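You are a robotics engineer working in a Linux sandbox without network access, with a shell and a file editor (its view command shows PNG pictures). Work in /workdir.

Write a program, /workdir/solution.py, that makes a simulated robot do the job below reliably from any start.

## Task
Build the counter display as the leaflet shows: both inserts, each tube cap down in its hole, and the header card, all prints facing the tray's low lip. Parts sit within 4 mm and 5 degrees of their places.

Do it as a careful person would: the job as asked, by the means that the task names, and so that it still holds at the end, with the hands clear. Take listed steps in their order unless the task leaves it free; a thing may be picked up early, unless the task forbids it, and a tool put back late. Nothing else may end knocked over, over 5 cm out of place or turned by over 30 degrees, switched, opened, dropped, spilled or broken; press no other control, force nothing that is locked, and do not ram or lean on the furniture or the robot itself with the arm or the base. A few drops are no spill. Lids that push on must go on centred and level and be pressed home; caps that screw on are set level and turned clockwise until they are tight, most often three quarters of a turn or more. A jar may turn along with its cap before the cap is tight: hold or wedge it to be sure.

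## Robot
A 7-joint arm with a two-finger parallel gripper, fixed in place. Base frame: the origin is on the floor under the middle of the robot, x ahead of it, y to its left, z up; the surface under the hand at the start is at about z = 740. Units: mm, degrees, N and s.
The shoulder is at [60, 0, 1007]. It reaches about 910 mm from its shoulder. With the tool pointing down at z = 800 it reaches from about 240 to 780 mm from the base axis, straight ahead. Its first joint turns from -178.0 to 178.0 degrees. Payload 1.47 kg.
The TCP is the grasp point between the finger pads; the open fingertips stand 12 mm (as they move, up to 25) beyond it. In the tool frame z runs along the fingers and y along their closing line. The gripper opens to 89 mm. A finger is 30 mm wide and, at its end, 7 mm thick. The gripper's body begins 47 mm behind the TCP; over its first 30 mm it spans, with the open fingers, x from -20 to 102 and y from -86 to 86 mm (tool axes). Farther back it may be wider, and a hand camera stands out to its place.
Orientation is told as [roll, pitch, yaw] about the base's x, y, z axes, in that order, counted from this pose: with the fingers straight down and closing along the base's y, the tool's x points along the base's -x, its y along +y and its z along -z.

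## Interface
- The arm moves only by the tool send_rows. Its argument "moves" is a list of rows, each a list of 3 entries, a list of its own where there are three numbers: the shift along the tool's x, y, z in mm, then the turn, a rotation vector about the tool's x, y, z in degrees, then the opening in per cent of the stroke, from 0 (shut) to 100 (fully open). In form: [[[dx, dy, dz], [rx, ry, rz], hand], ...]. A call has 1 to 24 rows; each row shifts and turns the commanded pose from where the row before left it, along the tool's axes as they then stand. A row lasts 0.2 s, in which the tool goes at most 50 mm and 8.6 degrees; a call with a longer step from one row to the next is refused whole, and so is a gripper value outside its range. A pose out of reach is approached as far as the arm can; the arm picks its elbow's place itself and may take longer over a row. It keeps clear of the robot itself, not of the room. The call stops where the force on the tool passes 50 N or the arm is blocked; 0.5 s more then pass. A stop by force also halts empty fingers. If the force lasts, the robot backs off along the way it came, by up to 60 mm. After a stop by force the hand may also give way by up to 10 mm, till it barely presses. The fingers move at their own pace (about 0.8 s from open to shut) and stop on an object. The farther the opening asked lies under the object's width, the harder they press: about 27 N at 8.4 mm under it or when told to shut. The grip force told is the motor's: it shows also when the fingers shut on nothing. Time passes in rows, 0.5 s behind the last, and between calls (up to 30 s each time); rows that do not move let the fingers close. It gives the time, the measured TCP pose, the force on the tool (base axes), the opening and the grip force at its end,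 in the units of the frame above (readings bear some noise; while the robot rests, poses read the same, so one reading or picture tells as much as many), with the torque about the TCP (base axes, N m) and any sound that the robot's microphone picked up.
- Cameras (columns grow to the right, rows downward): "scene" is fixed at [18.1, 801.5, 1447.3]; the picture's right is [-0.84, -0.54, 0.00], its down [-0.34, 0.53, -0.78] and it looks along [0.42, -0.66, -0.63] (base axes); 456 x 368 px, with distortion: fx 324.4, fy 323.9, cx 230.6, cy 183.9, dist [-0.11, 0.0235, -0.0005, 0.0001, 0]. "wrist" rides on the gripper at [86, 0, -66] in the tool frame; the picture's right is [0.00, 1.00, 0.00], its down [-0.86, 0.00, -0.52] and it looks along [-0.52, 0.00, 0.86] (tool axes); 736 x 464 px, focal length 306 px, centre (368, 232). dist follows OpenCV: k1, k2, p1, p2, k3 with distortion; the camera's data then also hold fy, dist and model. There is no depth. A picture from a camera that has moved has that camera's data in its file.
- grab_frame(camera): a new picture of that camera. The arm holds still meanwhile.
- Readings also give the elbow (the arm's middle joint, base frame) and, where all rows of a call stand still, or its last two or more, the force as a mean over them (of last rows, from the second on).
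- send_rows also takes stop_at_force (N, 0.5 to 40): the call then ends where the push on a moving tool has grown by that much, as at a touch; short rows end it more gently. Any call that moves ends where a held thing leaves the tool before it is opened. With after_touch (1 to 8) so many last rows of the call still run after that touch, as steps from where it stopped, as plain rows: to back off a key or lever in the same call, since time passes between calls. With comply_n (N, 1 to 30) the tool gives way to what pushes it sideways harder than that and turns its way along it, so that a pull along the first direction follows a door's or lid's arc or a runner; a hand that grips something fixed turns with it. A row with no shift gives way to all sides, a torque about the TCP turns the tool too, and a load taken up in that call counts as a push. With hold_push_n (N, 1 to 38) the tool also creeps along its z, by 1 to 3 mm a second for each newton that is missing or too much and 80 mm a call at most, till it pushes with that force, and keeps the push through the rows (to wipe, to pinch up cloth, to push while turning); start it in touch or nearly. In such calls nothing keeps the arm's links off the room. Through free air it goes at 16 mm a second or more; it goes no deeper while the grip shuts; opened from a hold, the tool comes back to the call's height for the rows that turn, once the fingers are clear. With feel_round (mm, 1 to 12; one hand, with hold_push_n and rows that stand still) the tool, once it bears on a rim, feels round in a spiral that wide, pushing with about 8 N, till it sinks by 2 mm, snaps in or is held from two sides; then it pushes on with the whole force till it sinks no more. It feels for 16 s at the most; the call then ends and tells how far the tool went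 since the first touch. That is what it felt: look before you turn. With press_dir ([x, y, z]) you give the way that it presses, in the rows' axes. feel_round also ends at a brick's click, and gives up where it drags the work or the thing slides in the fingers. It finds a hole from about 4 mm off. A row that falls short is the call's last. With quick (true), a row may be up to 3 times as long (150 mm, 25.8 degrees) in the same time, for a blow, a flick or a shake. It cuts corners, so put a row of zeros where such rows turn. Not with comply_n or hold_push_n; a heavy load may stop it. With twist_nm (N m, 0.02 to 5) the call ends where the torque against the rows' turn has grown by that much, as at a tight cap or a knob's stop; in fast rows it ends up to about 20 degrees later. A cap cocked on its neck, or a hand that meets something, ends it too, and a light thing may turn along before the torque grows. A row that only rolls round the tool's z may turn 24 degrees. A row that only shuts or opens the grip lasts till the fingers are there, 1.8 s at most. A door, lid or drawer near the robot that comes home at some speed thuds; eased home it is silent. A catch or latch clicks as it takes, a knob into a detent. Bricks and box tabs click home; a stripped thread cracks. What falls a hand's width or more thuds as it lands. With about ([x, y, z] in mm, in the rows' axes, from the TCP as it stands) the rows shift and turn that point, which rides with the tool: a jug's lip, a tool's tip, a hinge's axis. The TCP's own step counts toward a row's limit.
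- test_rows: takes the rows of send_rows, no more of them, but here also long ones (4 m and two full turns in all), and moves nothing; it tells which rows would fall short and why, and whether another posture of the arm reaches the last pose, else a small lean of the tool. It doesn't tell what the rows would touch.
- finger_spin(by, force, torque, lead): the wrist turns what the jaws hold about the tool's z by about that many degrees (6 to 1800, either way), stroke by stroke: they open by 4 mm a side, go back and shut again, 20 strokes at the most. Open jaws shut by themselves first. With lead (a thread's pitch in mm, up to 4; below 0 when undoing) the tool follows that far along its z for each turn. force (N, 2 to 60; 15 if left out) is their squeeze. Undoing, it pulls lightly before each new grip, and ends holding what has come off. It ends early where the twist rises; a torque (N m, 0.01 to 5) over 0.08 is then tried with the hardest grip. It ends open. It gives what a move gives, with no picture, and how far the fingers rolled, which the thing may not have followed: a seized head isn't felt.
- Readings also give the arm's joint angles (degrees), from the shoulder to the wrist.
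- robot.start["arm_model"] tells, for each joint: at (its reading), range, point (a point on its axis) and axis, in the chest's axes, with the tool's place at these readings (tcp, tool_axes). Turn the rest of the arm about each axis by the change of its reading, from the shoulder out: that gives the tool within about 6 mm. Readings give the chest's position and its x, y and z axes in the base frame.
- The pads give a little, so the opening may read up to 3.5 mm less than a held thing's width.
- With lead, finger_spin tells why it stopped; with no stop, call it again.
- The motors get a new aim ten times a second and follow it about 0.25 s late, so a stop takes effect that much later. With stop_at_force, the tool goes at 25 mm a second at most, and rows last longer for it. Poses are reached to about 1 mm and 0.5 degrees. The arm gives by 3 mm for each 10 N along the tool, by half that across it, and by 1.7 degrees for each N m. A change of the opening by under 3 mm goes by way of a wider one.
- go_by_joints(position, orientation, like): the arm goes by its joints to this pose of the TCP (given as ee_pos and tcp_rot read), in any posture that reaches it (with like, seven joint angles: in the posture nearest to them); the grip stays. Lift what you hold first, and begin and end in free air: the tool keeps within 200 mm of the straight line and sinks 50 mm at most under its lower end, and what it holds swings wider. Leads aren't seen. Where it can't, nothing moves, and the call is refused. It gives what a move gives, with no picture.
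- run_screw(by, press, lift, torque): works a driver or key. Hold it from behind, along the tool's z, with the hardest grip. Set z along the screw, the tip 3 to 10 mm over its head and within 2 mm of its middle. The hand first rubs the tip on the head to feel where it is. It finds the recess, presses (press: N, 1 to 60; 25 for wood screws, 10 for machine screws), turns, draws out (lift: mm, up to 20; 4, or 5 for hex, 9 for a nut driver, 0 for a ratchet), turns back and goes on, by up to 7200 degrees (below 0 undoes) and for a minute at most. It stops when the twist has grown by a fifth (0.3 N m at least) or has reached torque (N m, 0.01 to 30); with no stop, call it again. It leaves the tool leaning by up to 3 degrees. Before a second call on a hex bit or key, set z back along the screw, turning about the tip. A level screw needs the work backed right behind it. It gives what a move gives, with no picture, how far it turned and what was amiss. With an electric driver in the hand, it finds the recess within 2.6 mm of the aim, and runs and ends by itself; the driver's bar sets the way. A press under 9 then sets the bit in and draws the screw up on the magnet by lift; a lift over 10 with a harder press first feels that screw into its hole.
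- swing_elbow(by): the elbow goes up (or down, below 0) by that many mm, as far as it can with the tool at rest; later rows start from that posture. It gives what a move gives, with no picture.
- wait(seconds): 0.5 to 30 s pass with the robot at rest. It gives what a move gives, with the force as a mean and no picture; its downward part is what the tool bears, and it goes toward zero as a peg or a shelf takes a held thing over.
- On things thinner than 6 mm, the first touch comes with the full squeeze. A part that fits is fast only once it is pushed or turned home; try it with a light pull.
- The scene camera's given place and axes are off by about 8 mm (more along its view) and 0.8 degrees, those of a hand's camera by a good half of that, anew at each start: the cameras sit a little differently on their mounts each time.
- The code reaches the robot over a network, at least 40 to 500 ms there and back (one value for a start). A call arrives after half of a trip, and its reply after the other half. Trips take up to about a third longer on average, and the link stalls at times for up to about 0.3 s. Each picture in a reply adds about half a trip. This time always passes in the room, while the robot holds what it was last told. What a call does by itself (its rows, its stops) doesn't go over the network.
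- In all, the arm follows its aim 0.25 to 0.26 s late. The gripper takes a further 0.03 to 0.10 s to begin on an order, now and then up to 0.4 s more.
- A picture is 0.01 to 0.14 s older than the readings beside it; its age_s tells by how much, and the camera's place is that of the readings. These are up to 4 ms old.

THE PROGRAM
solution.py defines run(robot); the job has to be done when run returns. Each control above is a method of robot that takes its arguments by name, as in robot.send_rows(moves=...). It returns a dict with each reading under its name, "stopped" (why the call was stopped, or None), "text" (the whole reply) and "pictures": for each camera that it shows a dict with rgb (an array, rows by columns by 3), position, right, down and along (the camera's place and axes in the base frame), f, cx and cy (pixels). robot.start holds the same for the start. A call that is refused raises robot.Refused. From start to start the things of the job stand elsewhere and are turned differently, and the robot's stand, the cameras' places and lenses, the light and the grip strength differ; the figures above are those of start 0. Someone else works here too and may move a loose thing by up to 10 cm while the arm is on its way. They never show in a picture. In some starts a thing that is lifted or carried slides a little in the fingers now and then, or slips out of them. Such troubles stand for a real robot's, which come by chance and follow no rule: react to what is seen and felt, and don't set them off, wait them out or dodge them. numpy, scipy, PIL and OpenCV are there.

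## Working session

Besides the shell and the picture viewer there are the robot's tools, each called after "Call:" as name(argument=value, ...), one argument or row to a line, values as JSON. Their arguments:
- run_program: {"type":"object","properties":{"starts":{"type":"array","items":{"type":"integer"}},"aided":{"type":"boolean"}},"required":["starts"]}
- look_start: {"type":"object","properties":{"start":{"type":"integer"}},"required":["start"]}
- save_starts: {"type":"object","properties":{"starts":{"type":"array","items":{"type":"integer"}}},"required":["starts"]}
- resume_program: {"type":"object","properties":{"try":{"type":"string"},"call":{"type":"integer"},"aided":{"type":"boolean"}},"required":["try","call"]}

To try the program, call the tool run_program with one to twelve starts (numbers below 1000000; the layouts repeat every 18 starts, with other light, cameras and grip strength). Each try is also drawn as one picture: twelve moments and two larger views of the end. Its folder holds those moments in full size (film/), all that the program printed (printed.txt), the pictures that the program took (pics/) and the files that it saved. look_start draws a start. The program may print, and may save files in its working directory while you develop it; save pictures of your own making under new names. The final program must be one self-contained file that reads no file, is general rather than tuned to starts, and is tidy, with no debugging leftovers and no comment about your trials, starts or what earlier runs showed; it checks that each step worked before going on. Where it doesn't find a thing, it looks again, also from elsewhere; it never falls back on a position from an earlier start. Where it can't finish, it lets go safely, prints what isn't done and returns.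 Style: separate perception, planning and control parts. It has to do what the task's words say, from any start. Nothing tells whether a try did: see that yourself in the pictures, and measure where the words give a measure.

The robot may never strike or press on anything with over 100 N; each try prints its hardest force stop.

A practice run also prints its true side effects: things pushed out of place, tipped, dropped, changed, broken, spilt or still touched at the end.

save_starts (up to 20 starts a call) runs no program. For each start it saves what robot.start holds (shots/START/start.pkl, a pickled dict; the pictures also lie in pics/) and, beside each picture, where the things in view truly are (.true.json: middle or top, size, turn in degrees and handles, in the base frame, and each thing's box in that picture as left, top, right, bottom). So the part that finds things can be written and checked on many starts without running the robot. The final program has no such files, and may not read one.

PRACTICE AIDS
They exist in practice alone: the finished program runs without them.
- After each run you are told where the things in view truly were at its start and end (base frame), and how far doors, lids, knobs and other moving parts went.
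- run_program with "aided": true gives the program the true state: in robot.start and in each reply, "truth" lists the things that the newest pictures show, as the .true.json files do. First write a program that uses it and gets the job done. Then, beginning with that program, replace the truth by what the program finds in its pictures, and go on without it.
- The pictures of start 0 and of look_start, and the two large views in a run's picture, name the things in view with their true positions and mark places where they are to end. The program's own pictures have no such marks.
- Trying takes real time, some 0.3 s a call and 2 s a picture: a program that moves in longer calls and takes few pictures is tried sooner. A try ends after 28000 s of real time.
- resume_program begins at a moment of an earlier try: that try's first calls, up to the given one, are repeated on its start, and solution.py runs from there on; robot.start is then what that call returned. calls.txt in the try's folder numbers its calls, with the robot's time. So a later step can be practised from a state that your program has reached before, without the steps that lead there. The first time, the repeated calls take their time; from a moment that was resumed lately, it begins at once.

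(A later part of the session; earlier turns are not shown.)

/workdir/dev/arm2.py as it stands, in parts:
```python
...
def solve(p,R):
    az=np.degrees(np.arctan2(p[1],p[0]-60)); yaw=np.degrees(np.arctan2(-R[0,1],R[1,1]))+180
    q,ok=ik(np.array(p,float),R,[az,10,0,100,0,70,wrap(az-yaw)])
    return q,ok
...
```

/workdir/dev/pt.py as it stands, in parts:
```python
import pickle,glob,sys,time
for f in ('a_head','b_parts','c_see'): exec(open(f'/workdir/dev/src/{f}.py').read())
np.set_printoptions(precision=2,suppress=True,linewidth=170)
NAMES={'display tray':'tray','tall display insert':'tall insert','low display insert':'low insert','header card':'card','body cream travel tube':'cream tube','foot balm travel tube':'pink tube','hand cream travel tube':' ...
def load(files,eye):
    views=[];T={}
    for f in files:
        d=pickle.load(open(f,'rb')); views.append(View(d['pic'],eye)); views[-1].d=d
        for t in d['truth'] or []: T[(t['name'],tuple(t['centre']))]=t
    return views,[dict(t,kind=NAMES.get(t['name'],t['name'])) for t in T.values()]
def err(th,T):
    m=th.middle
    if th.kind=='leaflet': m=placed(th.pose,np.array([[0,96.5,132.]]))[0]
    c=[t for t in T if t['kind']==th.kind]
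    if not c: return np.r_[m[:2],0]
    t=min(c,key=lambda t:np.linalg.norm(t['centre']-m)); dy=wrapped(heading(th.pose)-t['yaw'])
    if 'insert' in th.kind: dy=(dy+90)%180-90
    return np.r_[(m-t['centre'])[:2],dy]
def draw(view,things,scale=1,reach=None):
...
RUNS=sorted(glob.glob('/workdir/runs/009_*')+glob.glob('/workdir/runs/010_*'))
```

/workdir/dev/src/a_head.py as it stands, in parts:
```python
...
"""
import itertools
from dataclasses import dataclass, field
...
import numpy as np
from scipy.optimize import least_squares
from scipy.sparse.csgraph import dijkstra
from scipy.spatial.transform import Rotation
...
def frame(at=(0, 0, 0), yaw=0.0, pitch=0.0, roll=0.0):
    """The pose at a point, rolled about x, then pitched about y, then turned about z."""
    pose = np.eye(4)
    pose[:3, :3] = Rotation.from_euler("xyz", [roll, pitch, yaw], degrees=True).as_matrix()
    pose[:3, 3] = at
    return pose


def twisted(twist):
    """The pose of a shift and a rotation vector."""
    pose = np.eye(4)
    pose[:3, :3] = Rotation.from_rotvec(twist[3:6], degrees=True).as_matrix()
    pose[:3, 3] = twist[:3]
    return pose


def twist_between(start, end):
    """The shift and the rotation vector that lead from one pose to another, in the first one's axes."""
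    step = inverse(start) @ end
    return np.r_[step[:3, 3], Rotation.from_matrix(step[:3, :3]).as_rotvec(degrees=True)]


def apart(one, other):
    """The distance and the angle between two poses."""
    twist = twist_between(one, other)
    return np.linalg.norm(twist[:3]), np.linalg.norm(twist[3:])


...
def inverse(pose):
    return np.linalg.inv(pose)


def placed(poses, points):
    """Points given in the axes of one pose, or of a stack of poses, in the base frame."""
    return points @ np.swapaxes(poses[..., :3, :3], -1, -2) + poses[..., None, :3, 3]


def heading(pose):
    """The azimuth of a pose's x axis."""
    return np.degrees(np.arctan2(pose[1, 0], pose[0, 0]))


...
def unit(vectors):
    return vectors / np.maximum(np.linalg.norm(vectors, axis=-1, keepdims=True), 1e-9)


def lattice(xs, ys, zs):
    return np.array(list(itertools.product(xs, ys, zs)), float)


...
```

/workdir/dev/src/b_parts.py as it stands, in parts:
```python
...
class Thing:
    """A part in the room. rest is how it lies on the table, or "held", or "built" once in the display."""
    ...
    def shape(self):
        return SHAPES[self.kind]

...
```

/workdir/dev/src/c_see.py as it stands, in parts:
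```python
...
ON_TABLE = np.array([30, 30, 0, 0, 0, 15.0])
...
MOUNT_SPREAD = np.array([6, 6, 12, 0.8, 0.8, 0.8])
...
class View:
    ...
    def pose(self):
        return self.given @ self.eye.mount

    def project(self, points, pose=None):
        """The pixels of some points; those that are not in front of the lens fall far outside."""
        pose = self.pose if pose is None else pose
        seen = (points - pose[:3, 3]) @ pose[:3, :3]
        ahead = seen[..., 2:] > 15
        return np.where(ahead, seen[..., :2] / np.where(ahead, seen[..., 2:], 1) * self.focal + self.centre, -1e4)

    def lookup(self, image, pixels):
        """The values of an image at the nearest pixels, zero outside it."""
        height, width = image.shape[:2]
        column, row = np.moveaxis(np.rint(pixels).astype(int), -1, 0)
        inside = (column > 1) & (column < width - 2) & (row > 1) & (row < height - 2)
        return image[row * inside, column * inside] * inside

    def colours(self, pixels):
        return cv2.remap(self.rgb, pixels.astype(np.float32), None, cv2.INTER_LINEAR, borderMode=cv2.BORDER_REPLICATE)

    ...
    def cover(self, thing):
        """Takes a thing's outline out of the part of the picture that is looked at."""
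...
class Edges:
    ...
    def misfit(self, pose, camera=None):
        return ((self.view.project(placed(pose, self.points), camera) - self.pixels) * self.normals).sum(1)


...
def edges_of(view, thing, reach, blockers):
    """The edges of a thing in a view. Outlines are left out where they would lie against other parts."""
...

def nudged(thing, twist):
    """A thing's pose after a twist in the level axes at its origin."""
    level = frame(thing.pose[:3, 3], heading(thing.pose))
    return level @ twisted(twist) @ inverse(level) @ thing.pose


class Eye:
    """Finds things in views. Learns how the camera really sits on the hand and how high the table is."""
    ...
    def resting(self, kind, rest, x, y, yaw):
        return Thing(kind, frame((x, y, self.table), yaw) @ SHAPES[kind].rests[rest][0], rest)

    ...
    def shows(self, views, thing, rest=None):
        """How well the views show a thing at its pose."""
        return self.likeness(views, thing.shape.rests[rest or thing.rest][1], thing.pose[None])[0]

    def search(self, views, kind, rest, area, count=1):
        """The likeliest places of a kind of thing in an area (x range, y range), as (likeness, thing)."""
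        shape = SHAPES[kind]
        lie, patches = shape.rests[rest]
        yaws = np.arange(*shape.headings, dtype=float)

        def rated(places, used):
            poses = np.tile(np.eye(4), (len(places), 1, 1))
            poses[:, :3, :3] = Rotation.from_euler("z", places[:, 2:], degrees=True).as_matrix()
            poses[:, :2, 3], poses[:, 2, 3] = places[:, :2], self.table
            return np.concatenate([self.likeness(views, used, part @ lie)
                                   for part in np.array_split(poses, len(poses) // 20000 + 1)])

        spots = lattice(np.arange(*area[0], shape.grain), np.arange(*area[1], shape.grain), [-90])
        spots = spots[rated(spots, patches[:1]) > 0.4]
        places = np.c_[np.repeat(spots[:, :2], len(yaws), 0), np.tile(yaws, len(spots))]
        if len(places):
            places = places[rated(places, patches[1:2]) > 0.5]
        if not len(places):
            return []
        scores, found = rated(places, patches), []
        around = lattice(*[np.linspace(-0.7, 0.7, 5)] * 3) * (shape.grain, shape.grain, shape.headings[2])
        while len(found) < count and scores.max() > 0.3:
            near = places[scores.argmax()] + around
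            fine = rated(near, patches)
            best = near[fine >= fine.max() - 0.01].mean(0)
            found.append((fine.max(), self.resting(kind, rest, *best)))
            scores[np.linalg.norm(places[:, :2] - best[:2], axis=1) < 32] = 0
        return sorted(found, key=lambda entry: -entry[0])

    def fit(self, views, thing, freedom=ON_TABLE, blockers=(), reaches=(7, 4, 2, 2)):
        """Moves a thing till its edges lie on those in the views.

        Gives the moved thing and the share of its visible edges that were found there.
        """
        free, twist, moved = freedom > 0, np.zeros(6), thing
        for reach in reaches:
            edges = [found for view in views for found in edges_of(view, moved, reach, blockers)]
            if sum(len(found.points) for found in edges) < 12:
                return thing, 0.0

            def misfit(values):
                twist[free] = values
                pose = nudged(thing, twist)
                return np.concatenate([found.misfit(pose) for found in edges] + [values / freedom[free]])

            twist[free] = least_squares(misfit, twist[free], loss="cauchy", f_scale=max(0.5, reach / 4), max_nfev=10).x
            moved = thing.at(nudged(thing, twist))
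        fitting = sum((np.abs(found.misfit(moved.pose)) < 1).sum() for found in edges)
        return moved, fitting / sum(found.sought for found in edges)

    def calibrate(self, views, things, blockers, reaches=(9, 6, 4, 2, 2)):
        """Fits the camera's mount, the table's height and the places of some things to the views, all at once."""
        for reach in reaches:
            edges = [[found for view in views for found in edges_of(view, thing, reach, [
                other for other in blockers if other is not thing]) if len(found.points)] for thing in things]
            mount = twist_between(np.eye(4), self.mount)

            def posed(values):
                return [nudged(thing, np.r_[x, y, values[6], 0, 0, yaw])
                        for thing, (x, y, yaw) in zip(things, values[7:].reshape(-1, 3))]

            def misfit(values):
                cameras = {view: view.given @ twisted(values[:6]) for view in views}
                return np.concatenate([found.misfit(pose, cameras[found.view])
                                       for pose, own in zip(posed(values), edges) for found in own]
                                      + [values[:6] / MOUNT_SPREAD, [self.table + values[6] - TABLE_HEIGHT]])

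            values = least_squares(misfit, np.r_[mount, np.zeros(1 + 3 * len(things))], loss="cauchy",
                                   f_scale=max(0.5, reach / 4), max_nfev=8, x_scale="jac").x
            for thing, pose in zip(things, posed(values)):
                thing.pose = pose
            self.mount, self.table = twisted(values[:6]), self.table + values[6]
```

```bash
cd /workdir; python3 - <<'E'
import re
s=open('dev/src/c_see.py').read()
s=s.replace('''            scores[np.linalg.norm(places[:, :2] - best[:2], axis=1) < 32] = 0
''','''            local = placed(inverse(frame((*best[:2], 0), best[2])), places)[:, :2]
            scores[(np.abs(local) < np.abs(placed(lie, shape.corners)[:, :2]).max(0) + 12).all(1)] = 0
''')
s=s.replace('''        """Fits the camera's mount, the table's height and the places of some things to the views, all at once."""
''','''        """Fits the camera's mount, the table's height and the places of some things to the views, all at once.

        Gives the share of their visible edges that were found.
        """
''')
s=s.replace('''for found in edges_of(view, thing, reach, [
                other for other in blockers if other is not thing]) if len(found.points)] for thing in things]''','''for found in edges_of(view, thing, reach, [
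                other for other in blockers if other is not thing])] for thing in things]''')
s=s.replace('''            self.mount, self.table = twisted(values[:6]), self.table + values[6]
''','''            self.mount, self.table = twisted(values[:6]), self.table + values[6]
        pairs = [(thing, found) for thing, own in zip(things, edges) for found in own]
        return (sum((np.abs(found.misfit(thing.pose)) < 1).sum() for thing, found in pairs)
                / max(1, sum(found.sought for _, found in pairs)))
''')
open('dev/src/c_see.py','w').write(s)
E
cat > dev/t1.py <<'E'
exec(open('/workdir/dev/pt.py').read())
AREA=((220,1020),(-520,760))
F=lambda e:str(np.round(e,1).tolist()).replace(' ','')
for run in RUNS[int(sys.argv[1]):int(sys.argv[2])]:
    eye=Eye(); t0=time.time()
    views,T=load(sorted(glob.glob(run+'/s?.pkl')),eye)
    print(run[-7:],end=' ')
    tray=eye.search(views,'tray','upright',AREA)[0][1]
    res=[]
    for turn in (0,180):
        eye.mount=np.eye(4); eye.table=740.; t=tray.at(tray.pose@frame(yaw=turn))
        q=eye.calibrate(views,[t],[],(16,12,8,5,3,2,2)); res.append((q,t,eye.mount,eye.table))
    print('tray q',F([r[0]*100 for r in res]),end=' ')
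    q,tray,eye.mount,eye.table=max(res,key=lambda r:r[0]); print(F(err(tray,T)),F(twist_between(np.eye(4),eye.mount)),end=' ')
    W=[tray]
    for kind in ('tall insert','low insert'):
        f=[eye.fit(views,t) for s,t in eye.search(views,kind,'upright',AREA,2)]
        print(kind[:4],F([100*q for t,q in f]),end=' '); W.append(max(f,key=lambda e:e[1])[0])
    q=eye.calibrate(views,W,W,(4,2,2)); print('\n    all %.2f'%q,*[F(err(t,T)) for t in W],F(twist_between(np.eye(4),eye.mount)),F(eye.table),'t %.1f'%(time.time()-t0))
    pickle.dump((eye.mount,eye.table),open(run+'/mount.pk','wb'))
E
python3 dev/t1.py 0 18
```

```text
start19 tray q [51.8,82.9] [3.1,-1.0,0.3] [7.6,-0.4,27.5,0.0,0.3,0.3] tall [78.6,20.1] low  [81.5,10.8] 
    all 0.97 [-1.4,0.2,0.3] [-0.5,-0.7,0.4] [-0.5,0.7,0.1] [4.9,1.3,15.3,-0.1,0.5,0.2] 740.1 t 3.9
start20 tray q [52.9,74.0] [2.5,0.2,-0.2] [-3.8,-3.6,6.5,-0.2,-0.5,-0.1] tall [98.5,10.7] low  [97.7,25.6] 
    all 0.95 [0.9,0.2,-0.2] [1.3,-0.2,0.3] [0.7,0.5,-0.4] [-4.4,-3.4,-1.5,-0.3,-0.4,-0.2] 738.7 t 3.4
start21 tray q [88.4,59.4] [1.9,0.5,0.5] [4.5,-2.6,16.8,-0.0,-0.4,-0.5] tall [99.7,25.5] low  [93.8,18.3] 
    all 0.95 [1.0,0.3,0.4] [1.7,0.3,-0.4] [1.2,0.8,-0.3] [4.4,-2.8,12.5,-0.1,-0.4,-0.5] 735.1 t 2.4
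start22 tray q [57.3,75.8] [4.9,2.7,-0.3] [-0.5,-9.6,23.7,-0.9,-0.6,0.1] tall [72.1,20.3] low  [72.9,27.4] 
    all 0.94 [0.6,1.1,-0.4] [0.8,0.9,0.1] [0.8,1.5,0.3] [-3.2,-2.7,-1.5,-0.4,-0.3,0.1] 737.6 t 2.6
start24 tray q [46.5,84.0] [-0.6,-0.8,-0.2] [1.6,0.2,4.6,-0.1,0.2,0.4] tall [98.4,11.7] low  [97.7,10.1] 
    all 0.96 [-1.3,-0.9,-0.2] [-0.5,-0.9,0.4] [-0.8,-1.4,0.2] [1.6,1.3,5.2,0.0,0.2,0.3] 739.7 t 2.4
start25 tray q [46.1,70.7] [6.7,-2.6,-0.3] [1.8,3.2,20.4,-0.0,-0.1,-0.1] tall [73.5,25.9] low  [86.9,11.4] 
    all 0.95 [1.3,-0.0,-0.3] [0.8,0.0,0.2] [0.0,-0.1,-0.1] [-1.5,7.8,7.3,0.1,-0.1,-0.2] 737.5 t 2.6
start26 tray q [51.2,92.1] [0.9,-2.4,-0.2] [-1.2,1.7,2.1,-0.2,-0.3,0.0] tall [99.7,18.7] low  [97.6,21.8] 
    all 0.97 [0.6,-2.7,-0.3] [2.2,-2.6,-0.7] [0.9,-2.3,-0.1] [-0.7,1.6,0.8,-0.3,-0.4,0.1] 739.9 t 2.6
start27 tray q [76.9,50.6] [2.4,0.9,-0.1] [2.3,4.8,5.7,0.5,0.2,-0.0] tall [35.3,46.9] low  [47.2,20.4] 
    all 0.82 [2.7,-9.2,-0.4] [3.2,-9.8,-0.2] [3.7,-9.6,-0.1] [6.0,3.3,-41.4,0.2,0.8,-0.0] 777.2 t 3.1
start28 tray q [41.9,77.2] [4.4,4.1,-0.1] [-2.8,-3.8,15.4,-0.2,-0.2,0.3] tall [71.8,21.3] low  [77.7,20.1] 
    all 0.84 [-1.2,1.3,-0.1] [-0.6,1.9,0.3] [-0.7,1.4,-0.2] [-3.7,-1.6,-8.2,-0.3,0.0,0.3] 744.5 t 3.1
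start18 tray q [79.1,51.5] [1.2,0.6,-0.2] [-2.0,-2.9,0.0,0.1,-0.0,-0.1] tall [90.7,17.9] low  [84.1,14.7] 
    all 0.92 [0.6,1.0,-0.2] [-0.4,0.6,-0.2] [-0.4,0.7,0.3] [-4.3,-1.8,1.1,0.2,0.2,-0.1] 738.6 t 2.9
start23 tray q [79.4,50.7] [4.1,2.6,0.6] [-2.1,-7.7,7.6,-0.6,0.2,-0.1] tall [88.3,12.6] low  [93.8,19.4] 
    all 0.93 [0.8,0.4,0.4] [0.5,1.4,0.4] [0.5,0.9,-0.2] [0.2,-3.6,0.1,-0.4,0.0,0.2] 738.9 t 3.3
start29 tray q [51.0,80.0] [4.4,-1.3,-0.6] [3.7,0.8,11.6,-0.1,0.0,0.4] tall [91.1,14.3] low  [93.5,22.9] 
    all 0.95 [1.1,-1.4,-0.6] [2.1,-0.7,-0.4] [1.2,-1.1,-0.4] [3.4,3.0,2.2,0.0,0.0,0.3] 737.9 t 3.1
start30 tray q [43.7,83.4] [2.3,-3.8,0.1] [3.2,-4.7,12.2,-0.3,-0.1,-0.3] tall [90.5,13.1] low  [89.6,24.8] 
    all 0.96 [0.9,-2.0,0.1] [1.8,-2.0,0.0] [1.1,-1.6,0.3] [0.1,-2.7,4.8,-0.1,0.1,-0.5] 738.0 t 2.8
start31 tray q [85.2,46.3] [4.2,1.0,0.2] [2.2,0.4,15.4,0.3,-0.1,0.3] tall [97.2,24.8] low  [93.3,28.3] 
    all 0.92 [2.4,0.4,0.2] [2.8,1.2,0.2] [2.7,0.9,-0.0] [2.4,1.0,2.7,0.3,-0.1,0.2] 734.8 t 2.6
start32 tray q [58.2,71.8] [9.3,1.8,0.3] [0.8,-0.4,28.8,0.3,-0.2,-0.0] tall [59.3,25.2] low  [68.8,17.0] 
    all 0.90 [-0.1,-0.0,0.1] [0.4,-0.5,-0.1] [0.2,-0.4,0.0] [-2.7,3.4,2.3,-0.1,0.1,-0.0] 746.9 t 2.5
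start33 tray q [70.8,37.3] [3.3,1.0,-0.4] [-0.7,2.6,12.5,0.5,-0.4,-0.1] tall [80.3,18.0] low  [86.2,13.8] 
    all 0.92 [0.3,-0.8,-0.6] [1.0,-1.4,0.2] [0.9,-0.9,0.1] [0.7,2.6,6.8,0.2,-0.5,0.1] 739.2 t 3.2
start34 tray q [75.9,68.5] [4.8,-1.3,0.0] [2.3,0.4,20.9,0.2,-0.1,0.8] tall [89.1,12.7] low  [91.0,24.9] 
    all 0.93 [-1.2,-0.9,-0.0] [-1.1,-0.7,0.2] [-0.9,-0.7,-0.6] [1.1,3.2,2.9,0.0,-0.1,0.8] 739.4 t 2.7
start35 tray q [79.0,47.2] [2.9,0.5,0.3] [-0.4,-3.5,-6.6,0.3,0.8,-0.2] tall [90.8,13.5] low  [79.5,26.1] 
    all 0.95 [0.8,-0.3,0.4] [1.2,-0.5,-0.3] [0.6,-0.3,-0.3] [3.3,-2.5,-4.0,0.2,0.4,-0.3] 739.1 t 2.5
```

```bash
cd /workdir; python3 - <<'E'
s=open('dev/src/c_see.py').read()
s=s.replace('''def nudged(thing, twist):''','''def adjusted(misfit, values, spread, scale):
    """The values, expected within a spread around zero, that make the misfits small; outliers count for little."""
    errors = misfit(values)
    slopes = np.stack([(misfit(values + 0.01 * step) - errors) / 0.01 for step in np.eye(len(values))], axis=1)
    change = np.zeros(len(values))
    for _ in range(8):
        weighted = slopes.T / (1 + ((errors + slopes @ change) / scale) ** 2)
        change = -np.linalg.solve(weighted @ slopes + np.diag(spread ** -2.0), weighted @ errors + values / spread ** 2)
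    return values + change


def support(pairs):
    """The share of the sought edges that were found where their things' poses put them."""
    fitting = sum((np.abs(edges.misfit(thing.pose)) < 1).sum() for thing, edges in pairs)
    return fitting / max(20, sum(edges.sought for _, edges in pairs))


def nudged(thing, twist):''')
a=s.index('        free, twist, moved = freedom > 0')
s=s[:a]+'''        axes = np.eye(6)[freedom > 0]
        values, moved = np.zeros(len(axes)), thing
        for reach in reaches:
            edges = [found for view in views for found in edges_of(view, moved, reach, blockers)]

            def misfit(trial):
                pose = nudged(thing, trial @ axes)
                return np.concatenate([found.misfit(pose) for found in edges])

            values = adjusted(misfit, values, axes @ freedom, max(0.5, reach / 4))
            moved = thing.at(nudged(thing, values @ axes))
        return moved, support([(moved, found) for found in edges])

    def calibrate(self, views, things, blockers=(), reaches=(6, 4, 2, 2)):
        """Fits the camera's mount and the places of some things on the table to the views, all at once.

        Gives the share of their visible edges that were found.
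        """
        spread = np.r_[MOUNT_SPREAD, np.tile(ON_TABLE[[0, 1, 5]], len(things))]

        def posed(trial):
            return [nudged(thing, np.r_[x, y, 0, 0, 0, yaw]) for thing, (x, y, yaw) in zip(things, trial[6:].reshape(-1, 3))]

        for reach in reaches:
            pairs = [(thing, found) for thing in things for view in views
                     for found in edges_of(view, thing, reach, [other for other in blockers if other is not thing])]

            def misfit(trial):
                cameras = {view: view.given @ twisted(trial) for view in views}
                poses = dict(zip(things, posed(trial)))
                return np.concatenate([found.misfit(poses[thing], cameras[found.view]) for thing, found in pairs])

            start = np.r_[twist_between(np.eye(4), self.mount), np.zeros(3 * len(things))]
            values = adjusted(misfit, start, spread, max(0.5, reach / 4))
            for thing, pose in zip(things, posed(values)):
                thing.pose = pose
            self.mount = twisted(values)
        return support(pairs)


'''
open('dev/src/c_see.py','w').write(s)
s=open('dev/src/a_head.py').read().replace('from scipy.optimize import least_squares\n','')
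open('dev/src/a_head.py','w').write(s)
E
python3 dev/t1.py 0 18
```

```text
start19 tray q [43.3,82.8] [0.7,0.4,0.3] [7.4,1.4,12.2,0.2,0.2,0.2] tall [65.9,25.9] low  [52.9,13.1] 
    all 0.96 [-1.4,0.2,0.3] [-0.5,-0.7,0.4] [-0.4,0.8,0.1] [4.9,1.2,15.4,-0.1,0.5,0.2] 740.0 t 2.0
start20 tray q [40.3,81.3] [0.8,0.8,-0.2] [-5.0,-2.7,-2.6,-0.2,-0.4,-0.2] tall [98.5,11.7] low  [99.0,32.3] 
    all 0.94 [0.7,0.1,-0.2] [1.0,-0.5,0.3] [0.5,0.3,-0.4] [-4.4,-3.4,-2.7,-0.3,-0.4,-0.1] 740.0 t 1.8
start21 tray q [87.6,56.6] [0.6,-0.0,0.4] [4.1,-3.4,8.0,-0.2,-0.4,-0.5] tall [98.0,26.4] low  [93.3,33.3] 
    all 0.94 [0.2,0.3,0.5] [0.6,-0.1,-0.4] [0.4,0.3,-0.2] [4.2,-2.7,8.1,-0.1,-0.4,-0.5] 740.0 t 1.7
start22 tray q [50.3,77.9] [1.3,-0.1,-0.5] [-2.5,-2.5,-3.7,-0.3,-0.3,0.3] tall [98.0,20.2] low  [97.1,21.3] 
    all 0.94 [0.2,0.8,-0.4] [0.4,0.3,0.1] [0.5,1.0,0.2] [-2.8,-2.5,-3.3,-0.4,-0.4,0.1] 740.0 t 1.8
start24 tray q [36.0,83.0] [-0.5,-0.8,-0.2] [1.5,0.2,4.3,-0.1,0.2,0.4] tall [98.5,11.1] low  [97.8,11.1] 
    all 0.96 [-1.3,-0.9,-0.2] [-0.5,-0.9,0.5] [-0.9,-1.4,0.2] [1.5,1.4,5.0,0.0,0.2,0.3] 740.0 t 1.6
start25 tray q [45.7,77.8] [2.4,-2.9,-0.6] [3.6,5.2,3.4,-0.1,-0.4,0.1] tall [88.7,23.6] low  [76.9,11.9] 
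    all 0.95 [0.9,0.1,-0.3] [0.3,-0.1,0.2] [-0.5,-0.5,-0.1] [-1.6,7.9,5.2,0.1,-0.1,-0.2] 740.0 t 1.6
start26 tray q [39.2,92.8] [0.7,-2.4,-0.2] [-1.2,1.7,0.8,-0.2,-0.3,0.1] tall [99.9,11.2] low  [97.7,20.8] 
    all 0.97 [0.6,-2.7,-0.3] [2.1,-2.6,-0.7] [0.9,-2.3,-0.1] [-0.7,1.6,0.7,-0.3,-0.3,0.1] 740.0 t 1.9
start27 tray q [76.9,50.3] [1.8,0.8,0.0] [3.0,6.1,-6.1,0.6,0.1,-0.1] tall [35.6,34.2] low  [44.9,7.9] 
    all 0.58 [2.0,6.1,0.5] [-106.6,102.8,16.6] [1.4,11.6,2.3] [1.2,6.3,-9.2,0.9,-0.0,-0.6] 740.0 t 1.6
start28 tray q [42.0,66.1] [4.5,1.4,-0.4] [-2.1,-0.4,-7.1,0.3,-0.2,0.6] tall [60.3,13.1] low  [59.8,23.7] 
    all 0.85 [-0.8,1.8,-0.1] [0.1,2.8,0.4] [-0.3,2.5,-0.2] [-3.9,-1.7,-4.2,-0.3,0.0,0.3] 740.0 t 1.8
start18 tray q [79.0,43.3] [1.0,0.4,-0.2] [-1.9,-3.1,-1.1,0.1,-0.0,-0.1] tall [90.9,19.4] low  [83.7,12.7] 
    all 0.93 [0.4,0.9,-0.2] [-0.6,0.4,-0.2] [-0.6,0.5,0.3] [-4.2,-1.8,-0.1,0.2,0.2,-0.1] 740.0 t 2.0
start23 tray q [75.3,45.9] [3.0,2.5,0.5] [-1.6,-7.8,-3.5,-0.7,0.1,-0.0] tall [98.2,12.2] low  [92.2,19.0] 
    all 0.94 [0.5,0.4,0.4] [0.3,1.2,0.4] [0.3,0.8,-0.2] [0.2,-3.5,-0.8,-0.4,0.0,0.2] 740.0 t 1.6
start29 tray q [34.8,83.2] [1.8,-1.7,-0.6] [4.0,2.7,-0.2,0.1,0.0,0.3] tall [99.0,15.8] low  [98.5,23.6] 
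    all 0.95 [0.7,-1.5,-0.6] [1.6,-0.9,-0.4] [0.8,-1.3,-0.4] [3.3,3.1,0.4,-0.0,0.1,0.3] 740.0 t 1.8
start30 tray q [44.1,83.8] [1.0,-1.7,0.1] [0.2,-2.2,2.6,-0.0,0.1,-0.5] tall [98.2,12.8] low  [98.6,27.9] 
    all 0.96 [0.5,-2.0,0.1] [1.4,-2.2,0.0] [0.8,-1.8,0.3] [0.1,-2.6,3.0,-0.1,0.1,-0.5] 740.0 t 1.8
start31 tray q [78.8,44.3] [3.0,0.0,0.1] [2.3,2.8,-2.2,0.6,-0.1,0.4] tall [95.0,17.2] low  [92.7,18.0] 
    all 0.92 [1.7,0.2,0.2] [1.7,0.4,0.2] [1.9,0.2,-0.0] [2.5,0.9,-2.1,0.3,-0.1,0.2] 740.0 t 1.8
start32 tray q [57.1,62.9] [2.7,0.2,0.2] [-0.3,3.7,7.3,0.2,-0.1,-0.1] tall [81.4,20.2] low  [86.8,27.7] 
    all 0.89 [1.0,0.4,0.1] [2.2,0.8,-0.1] [1.4,0.9,0.0] [-3.0,2.8,8.1,-0.1,0.1,-0.0] 740.0 t 1.5
start33 tray q [69.9,38.1] [3.7,2.7,-0.2] [-2.3,0.5,2.8,0.2,-0.4,-0.3] tall [73.9,18.5] low  [80.9,9.6] 
    all 0.92 [0.1,-0.7,-0.6] [0.8,-1.4,0.2] [0.8,-1.0,0.1] [0.7,2.5,6.1,0.2,-0.5,0.1] 740.0 t 1.9
start34 tray q [76.5,65.2] [-1.1,-0.8,0.0] [2.0,3.7,2.2,0.1,-0.2,0.8] tall [95.8,11.0] low  [97.6,24.6] 
    all 0.93 [-1.3,-0.9,-0.0] [-1.3,-0.8,0.2] [-1.0,-0.8,-0.6] [1.1,3.2,2.4,0.0,-0.1,0.8] 740.0 t 1.8
start35 tray q [78.5,46.4] [3.0,0.3,0.3] [-0.3,-3.3,-6.9,0.3,0.8,-0.2] tall [88.2,12.4] low  [79.4,24.9] 
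    all 0.95 [0.7,-0.3,0.4] [1.0,-0.6,-0.3] [0.4,-0.4,-0.3] [3.3,-2.5,-4.8,0.2,0.4,-0.3] 740.0 t 1.6
```

```bash
cd /workdir; cat > dev/t2.py <<'E'
exec(open('/workdir/dev/pt.py').read())
for run in RUNS:
    d=pickle.load(open(run+'/s0.pkl','rb'))['pic']; print(run[-7:],{k:v for k,v in d.items() if k not in('rgb','position','right','down','along')},d['rgb'].shape)
run='/workdir/runs/009_start27'
eye=Eye(); views,T=load(sorted(glob.glob(run+'/s?.pkl')),eye)
W=[eye.resting(t['kind'],'upright',*t['centre'][:2],t['yaw']) for t in T if t['kind'] in('tray','tall insert','low insert')]
print(eye.calibrate(views,W,W,(12,8,6,4,2,2)),twist_between(np.eye(4),eye.mount),[err(t,T) for t in W])
ims=[draw(v,W,1,4) for v in views]
cv2.imwrite('view/a.png',np.vstack([np.hstack(ims[:2]),np.hstack(ims[2:4]),np.hstack(ims[4:])]))
E
python3 dev/t2.py
```

```text
start19 {'f': 305.7, 'cx': 368.0, 'cy': 232.0, 'age_s': 0.021} (464, 736, 3)
start20 {'f': 305.7, 'cx': 368.0, 'cy': 232.0, 'age_s': 0.093} (464, 736, 3)
start21 {'f': 305.7, 'cx': 368.0, 'cy': 232.0, 'age_s': 0.045} (464, 736, 3)
start22 {'f': 305.7, 'cx': 368.0, 'cy': 232.0, 'age_s': 0.024} (464, 736, 3)
start24 {'f': 305.7, 'cx': 368.0, 'cy': 232.0, 'age_s': 0.046} (464, 736, 3)
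start25 {'f': 305.7, 'cx': 368.0, 'cy': 232.0, 'age_s': 0.133} (464, 736, 3)
start26 {'f': 305.7, 'cx': 368.0, 'cy': 232.0, 'age_s': 0.12} (464, 736, 3)
start27 {'f': 305.7, 'cx': 368.0, 'cy': 232.0, 'age_s': 0.119} (464, 736, 3)
start28 {'f': 305.7, 'cx': 368.0, 'cy': 232.0, 'age_s': 0.045} (464, 736, 3)
start18 {'f': 305.7, 'cx': 368.0, 'cy': 232.0, 'age_s': 0.042} (464, 736, 3)
start23 {'f': 305.7, 'cx': 368.0, 'cy': 232.0, 'age_s': 0.021} (464, 736, 3)
start29 {'f': 305.7, 'cx': 368.0, 'cy': 232.0, 'age_s': 0.047} (464, 736, 3)
start30 {'f': 305.7, 'cx': 368.0, 'cy': 232.0, 'age_s': 0.125} (464, 736, 3)
start31 {'f': 305.7, 'cx': 368.0, 'cy': 232.0, 'age_s': 0.033} (464, 736, 3)
start32 {'f': 305.7, 'cx': 368.0, 'cy': 232.0, 'age_s': 0.116} (464, 736, 3)
start33 {'f': 305.7, 'cx': 368.0, 'cy': 232.0, 'age_s': 0.102} (464, 736, 3)
start34 {'f': 305.7, 'cx': 368.0, 'cy': 232.0, 'age_s': 0.123} (464, 736, 3)
start35 {'f': 305.7, 'cx': 368.0, 'cy': 232.0, 'age_s': 0.031} (464, 736, 3)
0.7311046511627907 [ 8.66  3.86 -7.09  0.45  0.51 -0.05] [array([ 4.23, -7.22, -0.2 ]), array([ 9.5 , -5.11, -0.28]), array([ 8.66, -3.07, -0.2 ])]
```

View /workdir/view/a.png

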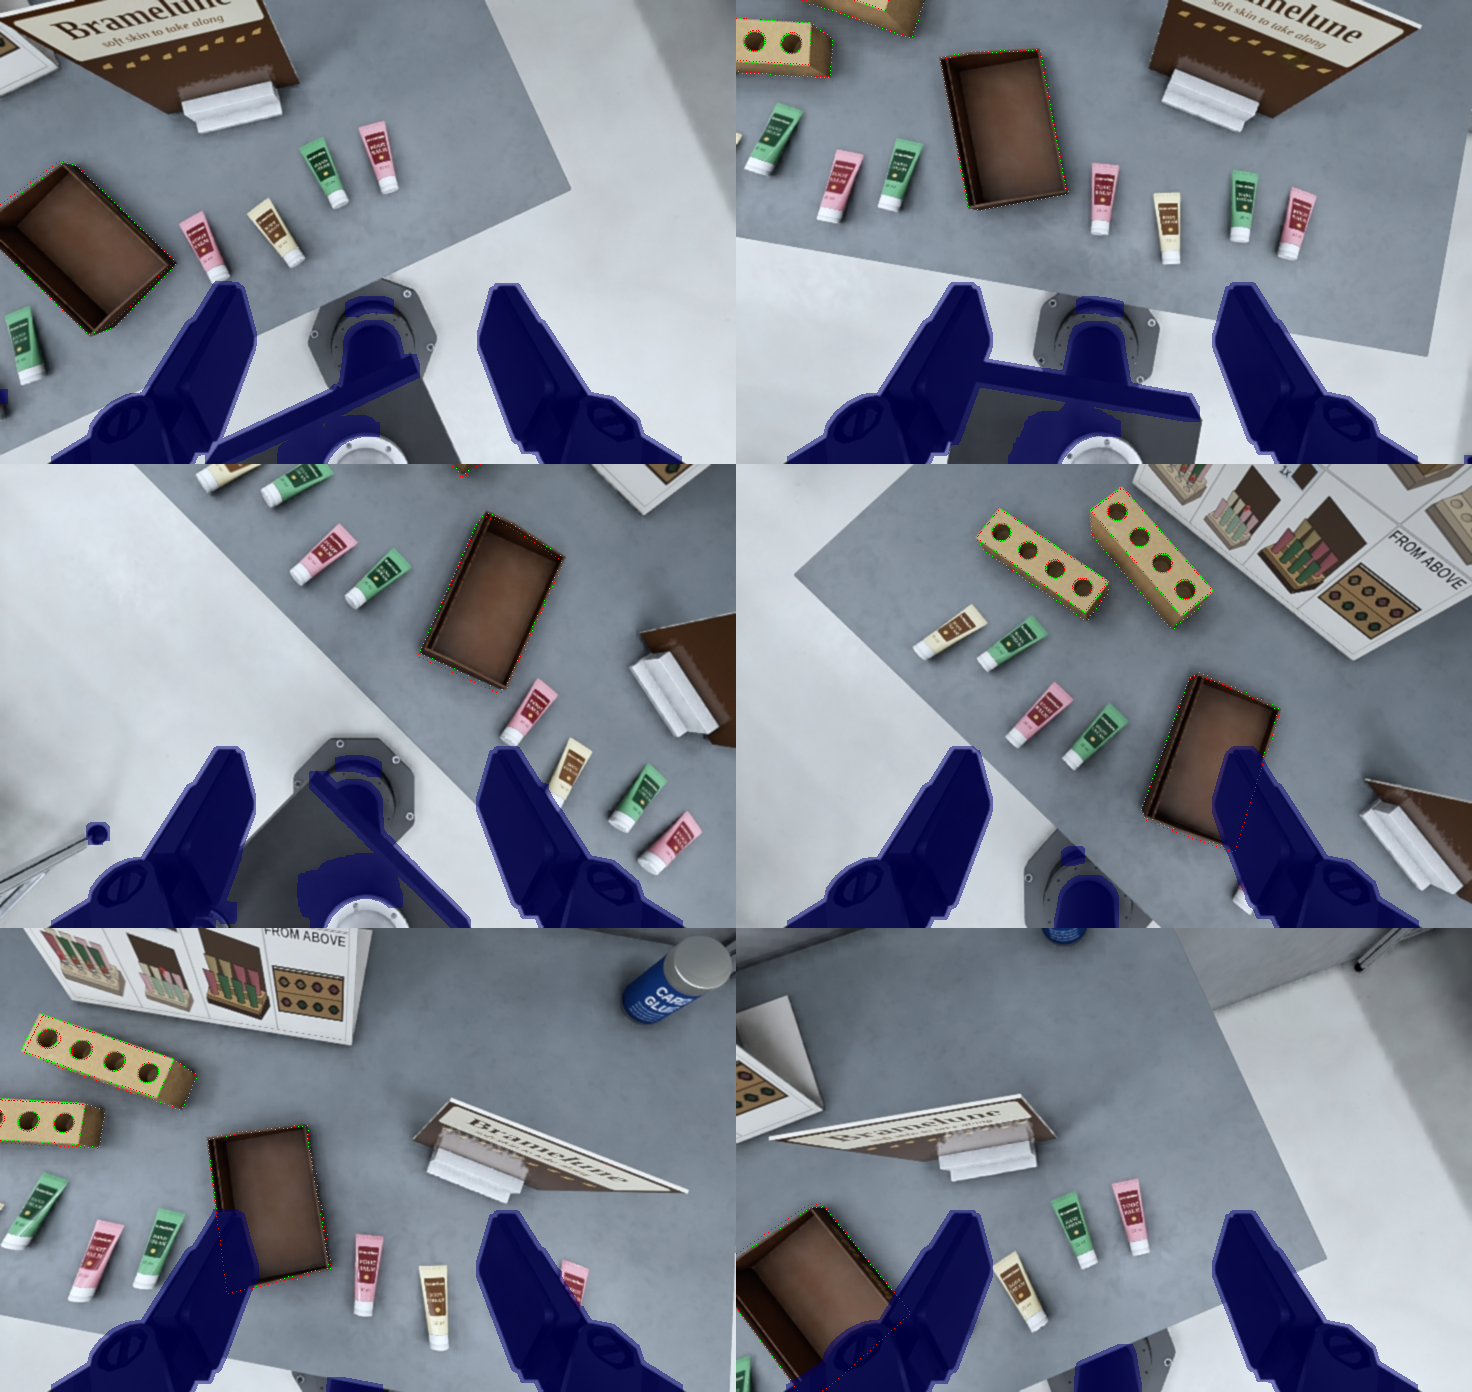

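```bash
cd /workdir; cat > dev/src/d_stock.py <<'E'
WORK_AREA = ((200, 1050), (-560, 780))
LIKELY, SUPPORTED = 0.62, 0.5


def area_around(point, radius):
    return [(value - radius, value + radius) for value in point[:2]]


def block_of(card):
    """The slotted block in which a card stands."""
    level = frame((*card.pose[:2, 3], card.pose[2, 3] - CARD_FOOT), heading(card.pose))
    return Thing("block", level)


def masked(views, things):
    """Copies of some views in which the things are not looked at."""
    copies = [copy.copy(view) for view in views]
    for view, thing in itertools.product(copies, things):
        view.cover(thing)
    return copies


def variants(thing):
    """The poses that a thing's colours don't tell apart."""
    return [thing, thing.at(thing.pose @ frame(yaw=180))] if thing.kind == "tray" else [thing]


def facing_print(eye, views, tube):
    """The tube, turned over about its axis if its dark label is on the other side."""
    label, brightness = lattice((-6, 0, 6), [0], (45, 55, 65)), []
    plain = lattice((-9, 0, 9), [0], [90])
    for view in views:
        side = unit(view.pose[:3, 3] - tube.middle) @ tube.pose[:3, 1]
        spots = [view.project(placed(tube.pose, points + (0, np.sign(side) * depth, 0)))
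                 for points, depth in ((label, 6), (plain, 2))]
        if abs(side) > 0.5 and all(view.lookup(view.open, pixels).all() for pixels in spots):
            dark, light = (np.percentile(view.colours(pixels[:, None]).sum(-1), 30) for pixels in spots)
            brightness.append(np.sign(side) * (dark / light - 0.72))
    return tube if np.sum(brightness) >= 0 else tube.at(tube.pose @ frame(yaw=180))


def sightings(eye, views, kind, area, others, count=1):
    """Up to count things of a kind that rest on the table in an area, best first; others are known and not sought."""
    views = masked(views, [other for other in others if other.kind in ("leaflet", "card") or other.rest == "held"])
    freedom = LEANING if kind == "card" else ON_TABLE
    rated = []
    for rest in SHAPES[kind].rests:
        for likeness, rough in eye.search(views, kind, rest, area, count + 3):
            for variant in variants(rough) if likeness > LIKELY else []:
                thing, share = eye.fit(views, variant, freedom, [other for other in others if other.kind != "block"])
                likeness = eye.shows(views, thing)
                if likeness > LIKELY and share > SUPPORTED:
                    rated.append((likeness * share, thing))
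    found = []
    for _, thing in sorted(rated, key=lambda entry: -entry[0]):
        if len(found) < count and all(np.linalg.norm(thing.middle - other.middle) > 22 for other in found + others):
            found.append(facing_print(eye, views, thing) if thing.is_tube else thing)
    return found


def take_stock(eye, views):
    """Finds everything on the table in the first views, and the camera's mount with it."""

    def roughly(kind, seen, count=1, rest="upright"):
        return [thing for likeness, thing in eye.search(seen, kind, rest, WORK_AREA, count) if likeness > LIKELY]

    tall = roughly("leaflet", views) + roughly("card", views)
    clear = masked(views, tall)
    flat = roughly("tray", clear) + roughly("tall insert", clear, 2)
    wanted = collections.Counter(colour + " tube" for row in TUBE_ROWS.values() for colour in row)
    tubes = [tube for kind, count in wanted.items() for tube in roughly(kind, masked(clear, flat), count, "lying")]
    if tubes:
        eye.calibrate(clear, tubes, reaches=(12, 9, 6, 4, 2))
    things = roughly("leaflet", views) + roughly("tin", views)
    for kind, count in {"card": 1, "tray": 1, "tall insert": 1, "low insert": 1, **wanted}.items():
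        things += sightings(eye, views, kind, WORK_AREA, things, count)
    return things + [block_of(thing) for thing in things if thing.kind == "card"]


E
sed -i 's/^import itertools/import collections\nimport copy\nimport itertools/' dev/src/a_head.py
sed -i "s/'c_see')/'c_see','d_stock')/" dev/pt.py
cat > dev/t1.py <<'E'
exec(open('/workdir/dev/pt.py').read())
F=lambda e:str(np.round(e).astype(int).tolist()).replace(' ','')
for run in RUNS[int(sys.argv[1]):int(sys.argv[2])]:
    eye=Eye(); t0=time.time()
    views,T=load(sorted(glob.glob(run+'/s?.pkl')),eye)
    W=take_stock(eye,views)
    print(run[-7:],len(W),F(twist_between(np.eye(4),eye.mount)[:3]),end=' ')
    for t in W:
        if t.kind in('tin','block'): continue
        print(t.kind[:3]+F(err(t,T)),'%d/%d'%(100*eye.shows(views,t),100*eye.fit(views,t,LEANING if t.kind=='card' else ON_TABLE,[o for o in W if o is not t],(2,))[1]),end=' ')
    print('t %.1f'%(time.time()-t0))
    pickle.dump((eye.mount,[(t.kind,t.pose,t.rest) for t in W]),open(run+'/stock.pk','wb'))
E
python3 dev/t1.py 0 9 > /tmp/a & python3 dev/t1.py 9 18 >/tmp/b; wait; cat /tmp/a /tmp/b
```

```text
start19 14 [5,1,16] lea[917,245,0] 88/16 car[-1,-1,1] 95/75 tra[-3,1,0] 95/87 tal[-2,0,0] 94/94 low[-2,1,0] 94/98 cre[-2,0,0] 87/69 cre[-1,1,0] 92/63 pin[-2,1,0] 90/70 pin[-2,0,0] 86/66 pin[-2,0,-1] 88/66 gre[-3,-1,0] 86/69 gre[-2,1,-1] 88/66 gre[-2,0,0] 88/62 t 14.3
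start20 14 [-4,-5,-2] lea[917,178,0] 94/62 car[-2,-1,1] 84/68 tra[0,0,0] 91/77 tal[0,-1,0] 93/95 low[0,0,0] 94/96 cre[-1,1,0] 93/68 cre[0,0,-1] 89/62 pin[-1,0,0] 86/77 pin[0,0,0] 87/76 pin[-1,0,0] 90/68 gre[-1,1,1] 87/74 gre[0,0,0] 85/68 gre[0,0,0] 85/64 t 12.4
start21 15 [4,-3,8] lea[937,295,0] 92/36 car[-1,1,0] 92/65 tra[0,0,0] 89/86 tal[0,-1,0] 93/98 low[0,0,0] 94/94 cre[-1,1,1] 88/75 cre[0,0,0] 92/71 pin[-1,-1,0] 87/84 pin[0,0,0] 91/75 pin[0,0,-1] 85/75 gre[-1,1,0] 86/72 gre[0,-2,-2] 90/66 gre[-1,0,0] 76/59 t 12.7
start22 13 [-3,-3,-2] lea[0,0,2] 93/50 tra[-1,1,0] 92/80 tal[0,0,0] 94/97 low[0,1,0] 94/95 cre[0,1,1] 93/71 cre[-1,1,0] 82/69 pin[0,0,1] 89/78 pin[-1,1,0] 92/75 pin[0,1,0] 89/72 gre[0,0,0] 86/80 gre[0,1,0] 89/71 gre[-1,0,0] 92/66 t 14.4
start24 13 [2,1,6] lea[-2,-4,1] 93/35 tra[-2,-1,0] 92/87 tal[-1,-1,0] 93/97 low[-1,-2,0] 94/97 cre[-2,0,-1] 85/77 cre[-2,-2,1] 89/62 pin[-2,-2,1] 91/79 pin[-2,-1,-1] 91/75 pin[-1,-1,1] 88/69 gre[-1,-1,0] 86/78 gre[-2,-2,0] 92/68 gre[-1,-1,0] 82/76 t 12.7
start25 15 [-1,7,6] lea[2,-1,0] 92/70 car[-1,-1,0] 94/73 tra[0,0,0] 95/82 tal[-1,0,0] 94/96 low[-1,-1,0] 94/96 cre[0,-1,1] 91/73 cre[0,-1,1] 89/56 pin[-1,0,-1] 92/76 pin[-1,0,1] 88/78 pin[-1,-1,0] 85/69 gre[0,0,-1] 91/73 gre[-1,-1,1] 89/67 gre[0,-1,0] 81/69 t 11.4
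start26 15 [-2,0,0] lea[942,301,0] 93/32 car[0,-3,0] 92/86 tra[1,-1,0] 92/91 tal[2,-1,-1] 94/99 low[1,0,0] 94/98 cre[0,-2,0] 92/64 cre[1,-1,0] 89/60 pin[0,-1,0] 89/74 pin[0,-1,0] 89/64 pin[1,0,0] 86/62 gre[1,-1,0] 89/73 gre[0,-1,-1] 90/69 gre[1,-1,0] 86/68 t 12.5
start27 14 [0,2,-5] lea[858,357,0] 92/43 car[-1,0,-1] 87/71 tra[-1,1,0] 92/75 tal[-2,0,0] 93/55 low[-1,0,0] 94/63 cre[-1,0,0] 91/71 cre[-2,2,-1] 89/58 pin[0,0,0] 84/73 pin[-2,1,0] 87/64 pin[-2,0,0] 85/56 gre[-1,0,0] 83/67 gre[-1,0,0] 84/63 t 11.3
start28 15 [-3,-2,-3] lea[965,207,0] 88/27 car[-2,2,0] 95/75 tra[-2,1,-1] 91/56 tal[-2,1,0] 94/85 low[-1,1,0] 94/84 cre[-2,1,1] 94/71 cre[-2,1,-1] 90/56 pin[-1,1,0] 87/76 pin[-3,1,0] 89/69 pin[-1,1,0] 86/58 gre[-2,1,0] 88/67 gre[-2,1,-1] 87/66 gre[-2,1,0] 85/66 t 11.2
start18 12 [-5,-2,0] lea[-2,0,1] 95/29 tra[0,1,0] 93/74 tal[-1,1,0] 94/97 low[-1,1,0] 94/96 cre[0,1,1] 80/72 pin[0,1,-1] 93/81 pin[-1,0,1] 92/74 pin[-2,1,1] 89/72 gre[0,0,1] 91/80 gre[-1,1,0] 86/77 gre[-1,1,0] 91/56 t 17.6
start23 13 [0,-4,0] lea[1,-1,1] 94/41 tra[0,1,0] 90/75 tal[0,1,0] 94/96 low[0,1,0] 94/97 cre[0,1,0] 87/81 cre[0,0,0] 87/62 pin[0,1,0] 90/80 pin[0,1,1] 91/72 pin[0,2,0] 86/62 gre[0,1,0] 94/74 gre[0,1,0] 86/79 gre[0,1,0] 89/69 t 12.5
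start29 14 [4,2,0] lea[916,248,0] 93/44 car[-1,-2,0] 90/69 tra[0,-2,-1] 89/81 tal[1,-1,0] 93/98 low[1,-2,0] 94/96 cre[0,-2,0] 92/67 cre[1,-2,0] 90/65 pin[-1,-1,-1] 93/72 pin[1,-1,-1] 82/75 pin[0,-1,-1] 79/79 gre[0,-1,0] 86/71 gre[0,-1,1] 86/71 gre[0,-1,0] 83/66 t 13.0
start30 14 [0,-3,3] lea[2,1,0] 88/49 car[-1,-4,0] 92/76 tra[0,-2,0] 90/87 tal[0,-2,0] 93/97 low[0,-2,0] 94/98 cre[0,-2,0] 90/75 cre[0,-1,0] 88/75 pin[-1,-1,0] 90/78 pin[0,-1,0] 88/78 pin[0,-2,1] 91/68 gre[0,-2,0] 87/75 gre[0,-2,0] 86/71 gre[0,-2,0] 86/69 t 12.0
start31 15 [3,0,-2] lea[916,317,0] 89/28 car[0,2,0] 92/74 tra[1,0,0] 90/79 tal[1,-1,0] 94/96 low[1,-1,0] 94/94 cre[1,-1,1] 94/62 cre[0,0,-1] 87/54 pin[0,0,0] 84/75 pin[1,0,0] 87/72 pin[1,0,0] 86/66 gre[1,0,0] 83/73 gre[1,0,0] 86/65 gre[0,0,0] 82/60 t 11.0
start32 15 [-3,1,8] lea[945,570,0] 88/6 car[1,0,0] 87/69 tra[1,1,0] 90/66 tal[2,1,0] 93/94 low[1,1,0] 94/98 cre[2,3,0] 93/64 cre[0,0,1] 93/73 pin[0,2,0] 86/71 pin[0,1,0] 85/72 pin[0,-1,0] 85/69 gre[1,1,0] 86/72 gre[0,0,-1] 86/71 gre[1,2,0] 90/61 t 13.9
start33 14 [1,1,6] lea[930,191,0] 94/62 car[-1,-3,0] 95/75 tra[0,-1,-1] 94/67 tal[0,-2,0] 94/95 low[0,-1,0] 94/95 cre[-1,0,0] 91/64 cre[1,0,0] 90/56 pin[0,-1,-1] 85/70 pin[-1,0,0] 85/67 pin[-1,-1,0] 86/63 gre[0,-1,0] 84/69 gre[-1,-1,1] 85/65 gre[0,-1,0] 85/60 t 10.9
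start34 14 [1,1,2] lea[904,224,0] 94/29 car[-3,-1,0] 95/65 tra[-2,-1,0] 89/76 tal[-2,-1,0] 94/94 low[-2,-1,0] 94/93 cre[-2,0,0] 94/66 cre[-1,0,0] 92/63 pin[-2,0,0] 84/79 pin[-2,1,-1] 93/66 pin[-2,0,0] 85/66 gre[-2,0,0] 86/73 gre[-2,0,0] 87/69 gre[-2,1,0] 85/68 t 10.9
start35 13 [4,-3,-4] lea[935,184,0] 93/43 tra[0,0,0] 94/78 tal[0,-1,0] 94/93 low[-1,0,0] 94/96 cre[-1,-2,1] 94/63 cre[0,0,0] 92/63 pin[-1,0,0] 83/74 pin[0,0,-1] 85/70 pin[0,0,0] 90/63 gre[0,0,0] 89/73 gre[-1,-1,0] 84/71 gre[-1,1,0] 86/67 t 11.4
```

```bash
cd /workdir; cat > dev/t2.py <<'E'
exec(open('/workdir/dev/pt.py').read())
ims=[]
for run,ks in (('010_start32',(3,4)),('010_start18',(0,1)),('009_start22',(0,5))):
    run='/workdir/runs/'+run
    eye=Eye(); views,T=load(sorted(glob.glob(run+'/s?.pkl')),eye)
    eye.mount,W=pickle.load(open(run+'/stock.pk','rb')); W=[Thing(*w) for w in W]
    if not any(t.kind=='card' for t in W):
        f=eye.search(views,'card','upright',WORK_AREA); print(f[0][0],err(f[0][1],T)); W.append(f[0][1])
    if '18' in run:
        for s,t in eye.search(masked(views,[W[0],W[-1]]),'cream tube','lying',WORK_AREA,5): print(s,t.middle,eye.fit(views,t)[1])
    ims.append(np.hstack([draw(views[k],W,1.25,2) for k in ks]))
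cv2.imwrite('view/a.png',np.vstack(ims))
E
python3 dev/t2.py
```

```text
0.9239557394365129 [2.  4.8 0. ]
0.9263724208025326 [ 307.55 -141.93  748.  ] 0.7248677248677249
0.9018331871194982 [361.5  532.38 748.  ] 0.4563106796116505
0.7327397895968676 [850.  141.5 748. ] 0.06906906906906907
0.713525809715618 [415.46 473.62 748.  ] 0.08181818181818182
0.6889176947273179 [401.01 385.18 748.  ] 0.03367875647668394
0.9179150786274405 [ 0.6 -1.6  0. ]
```

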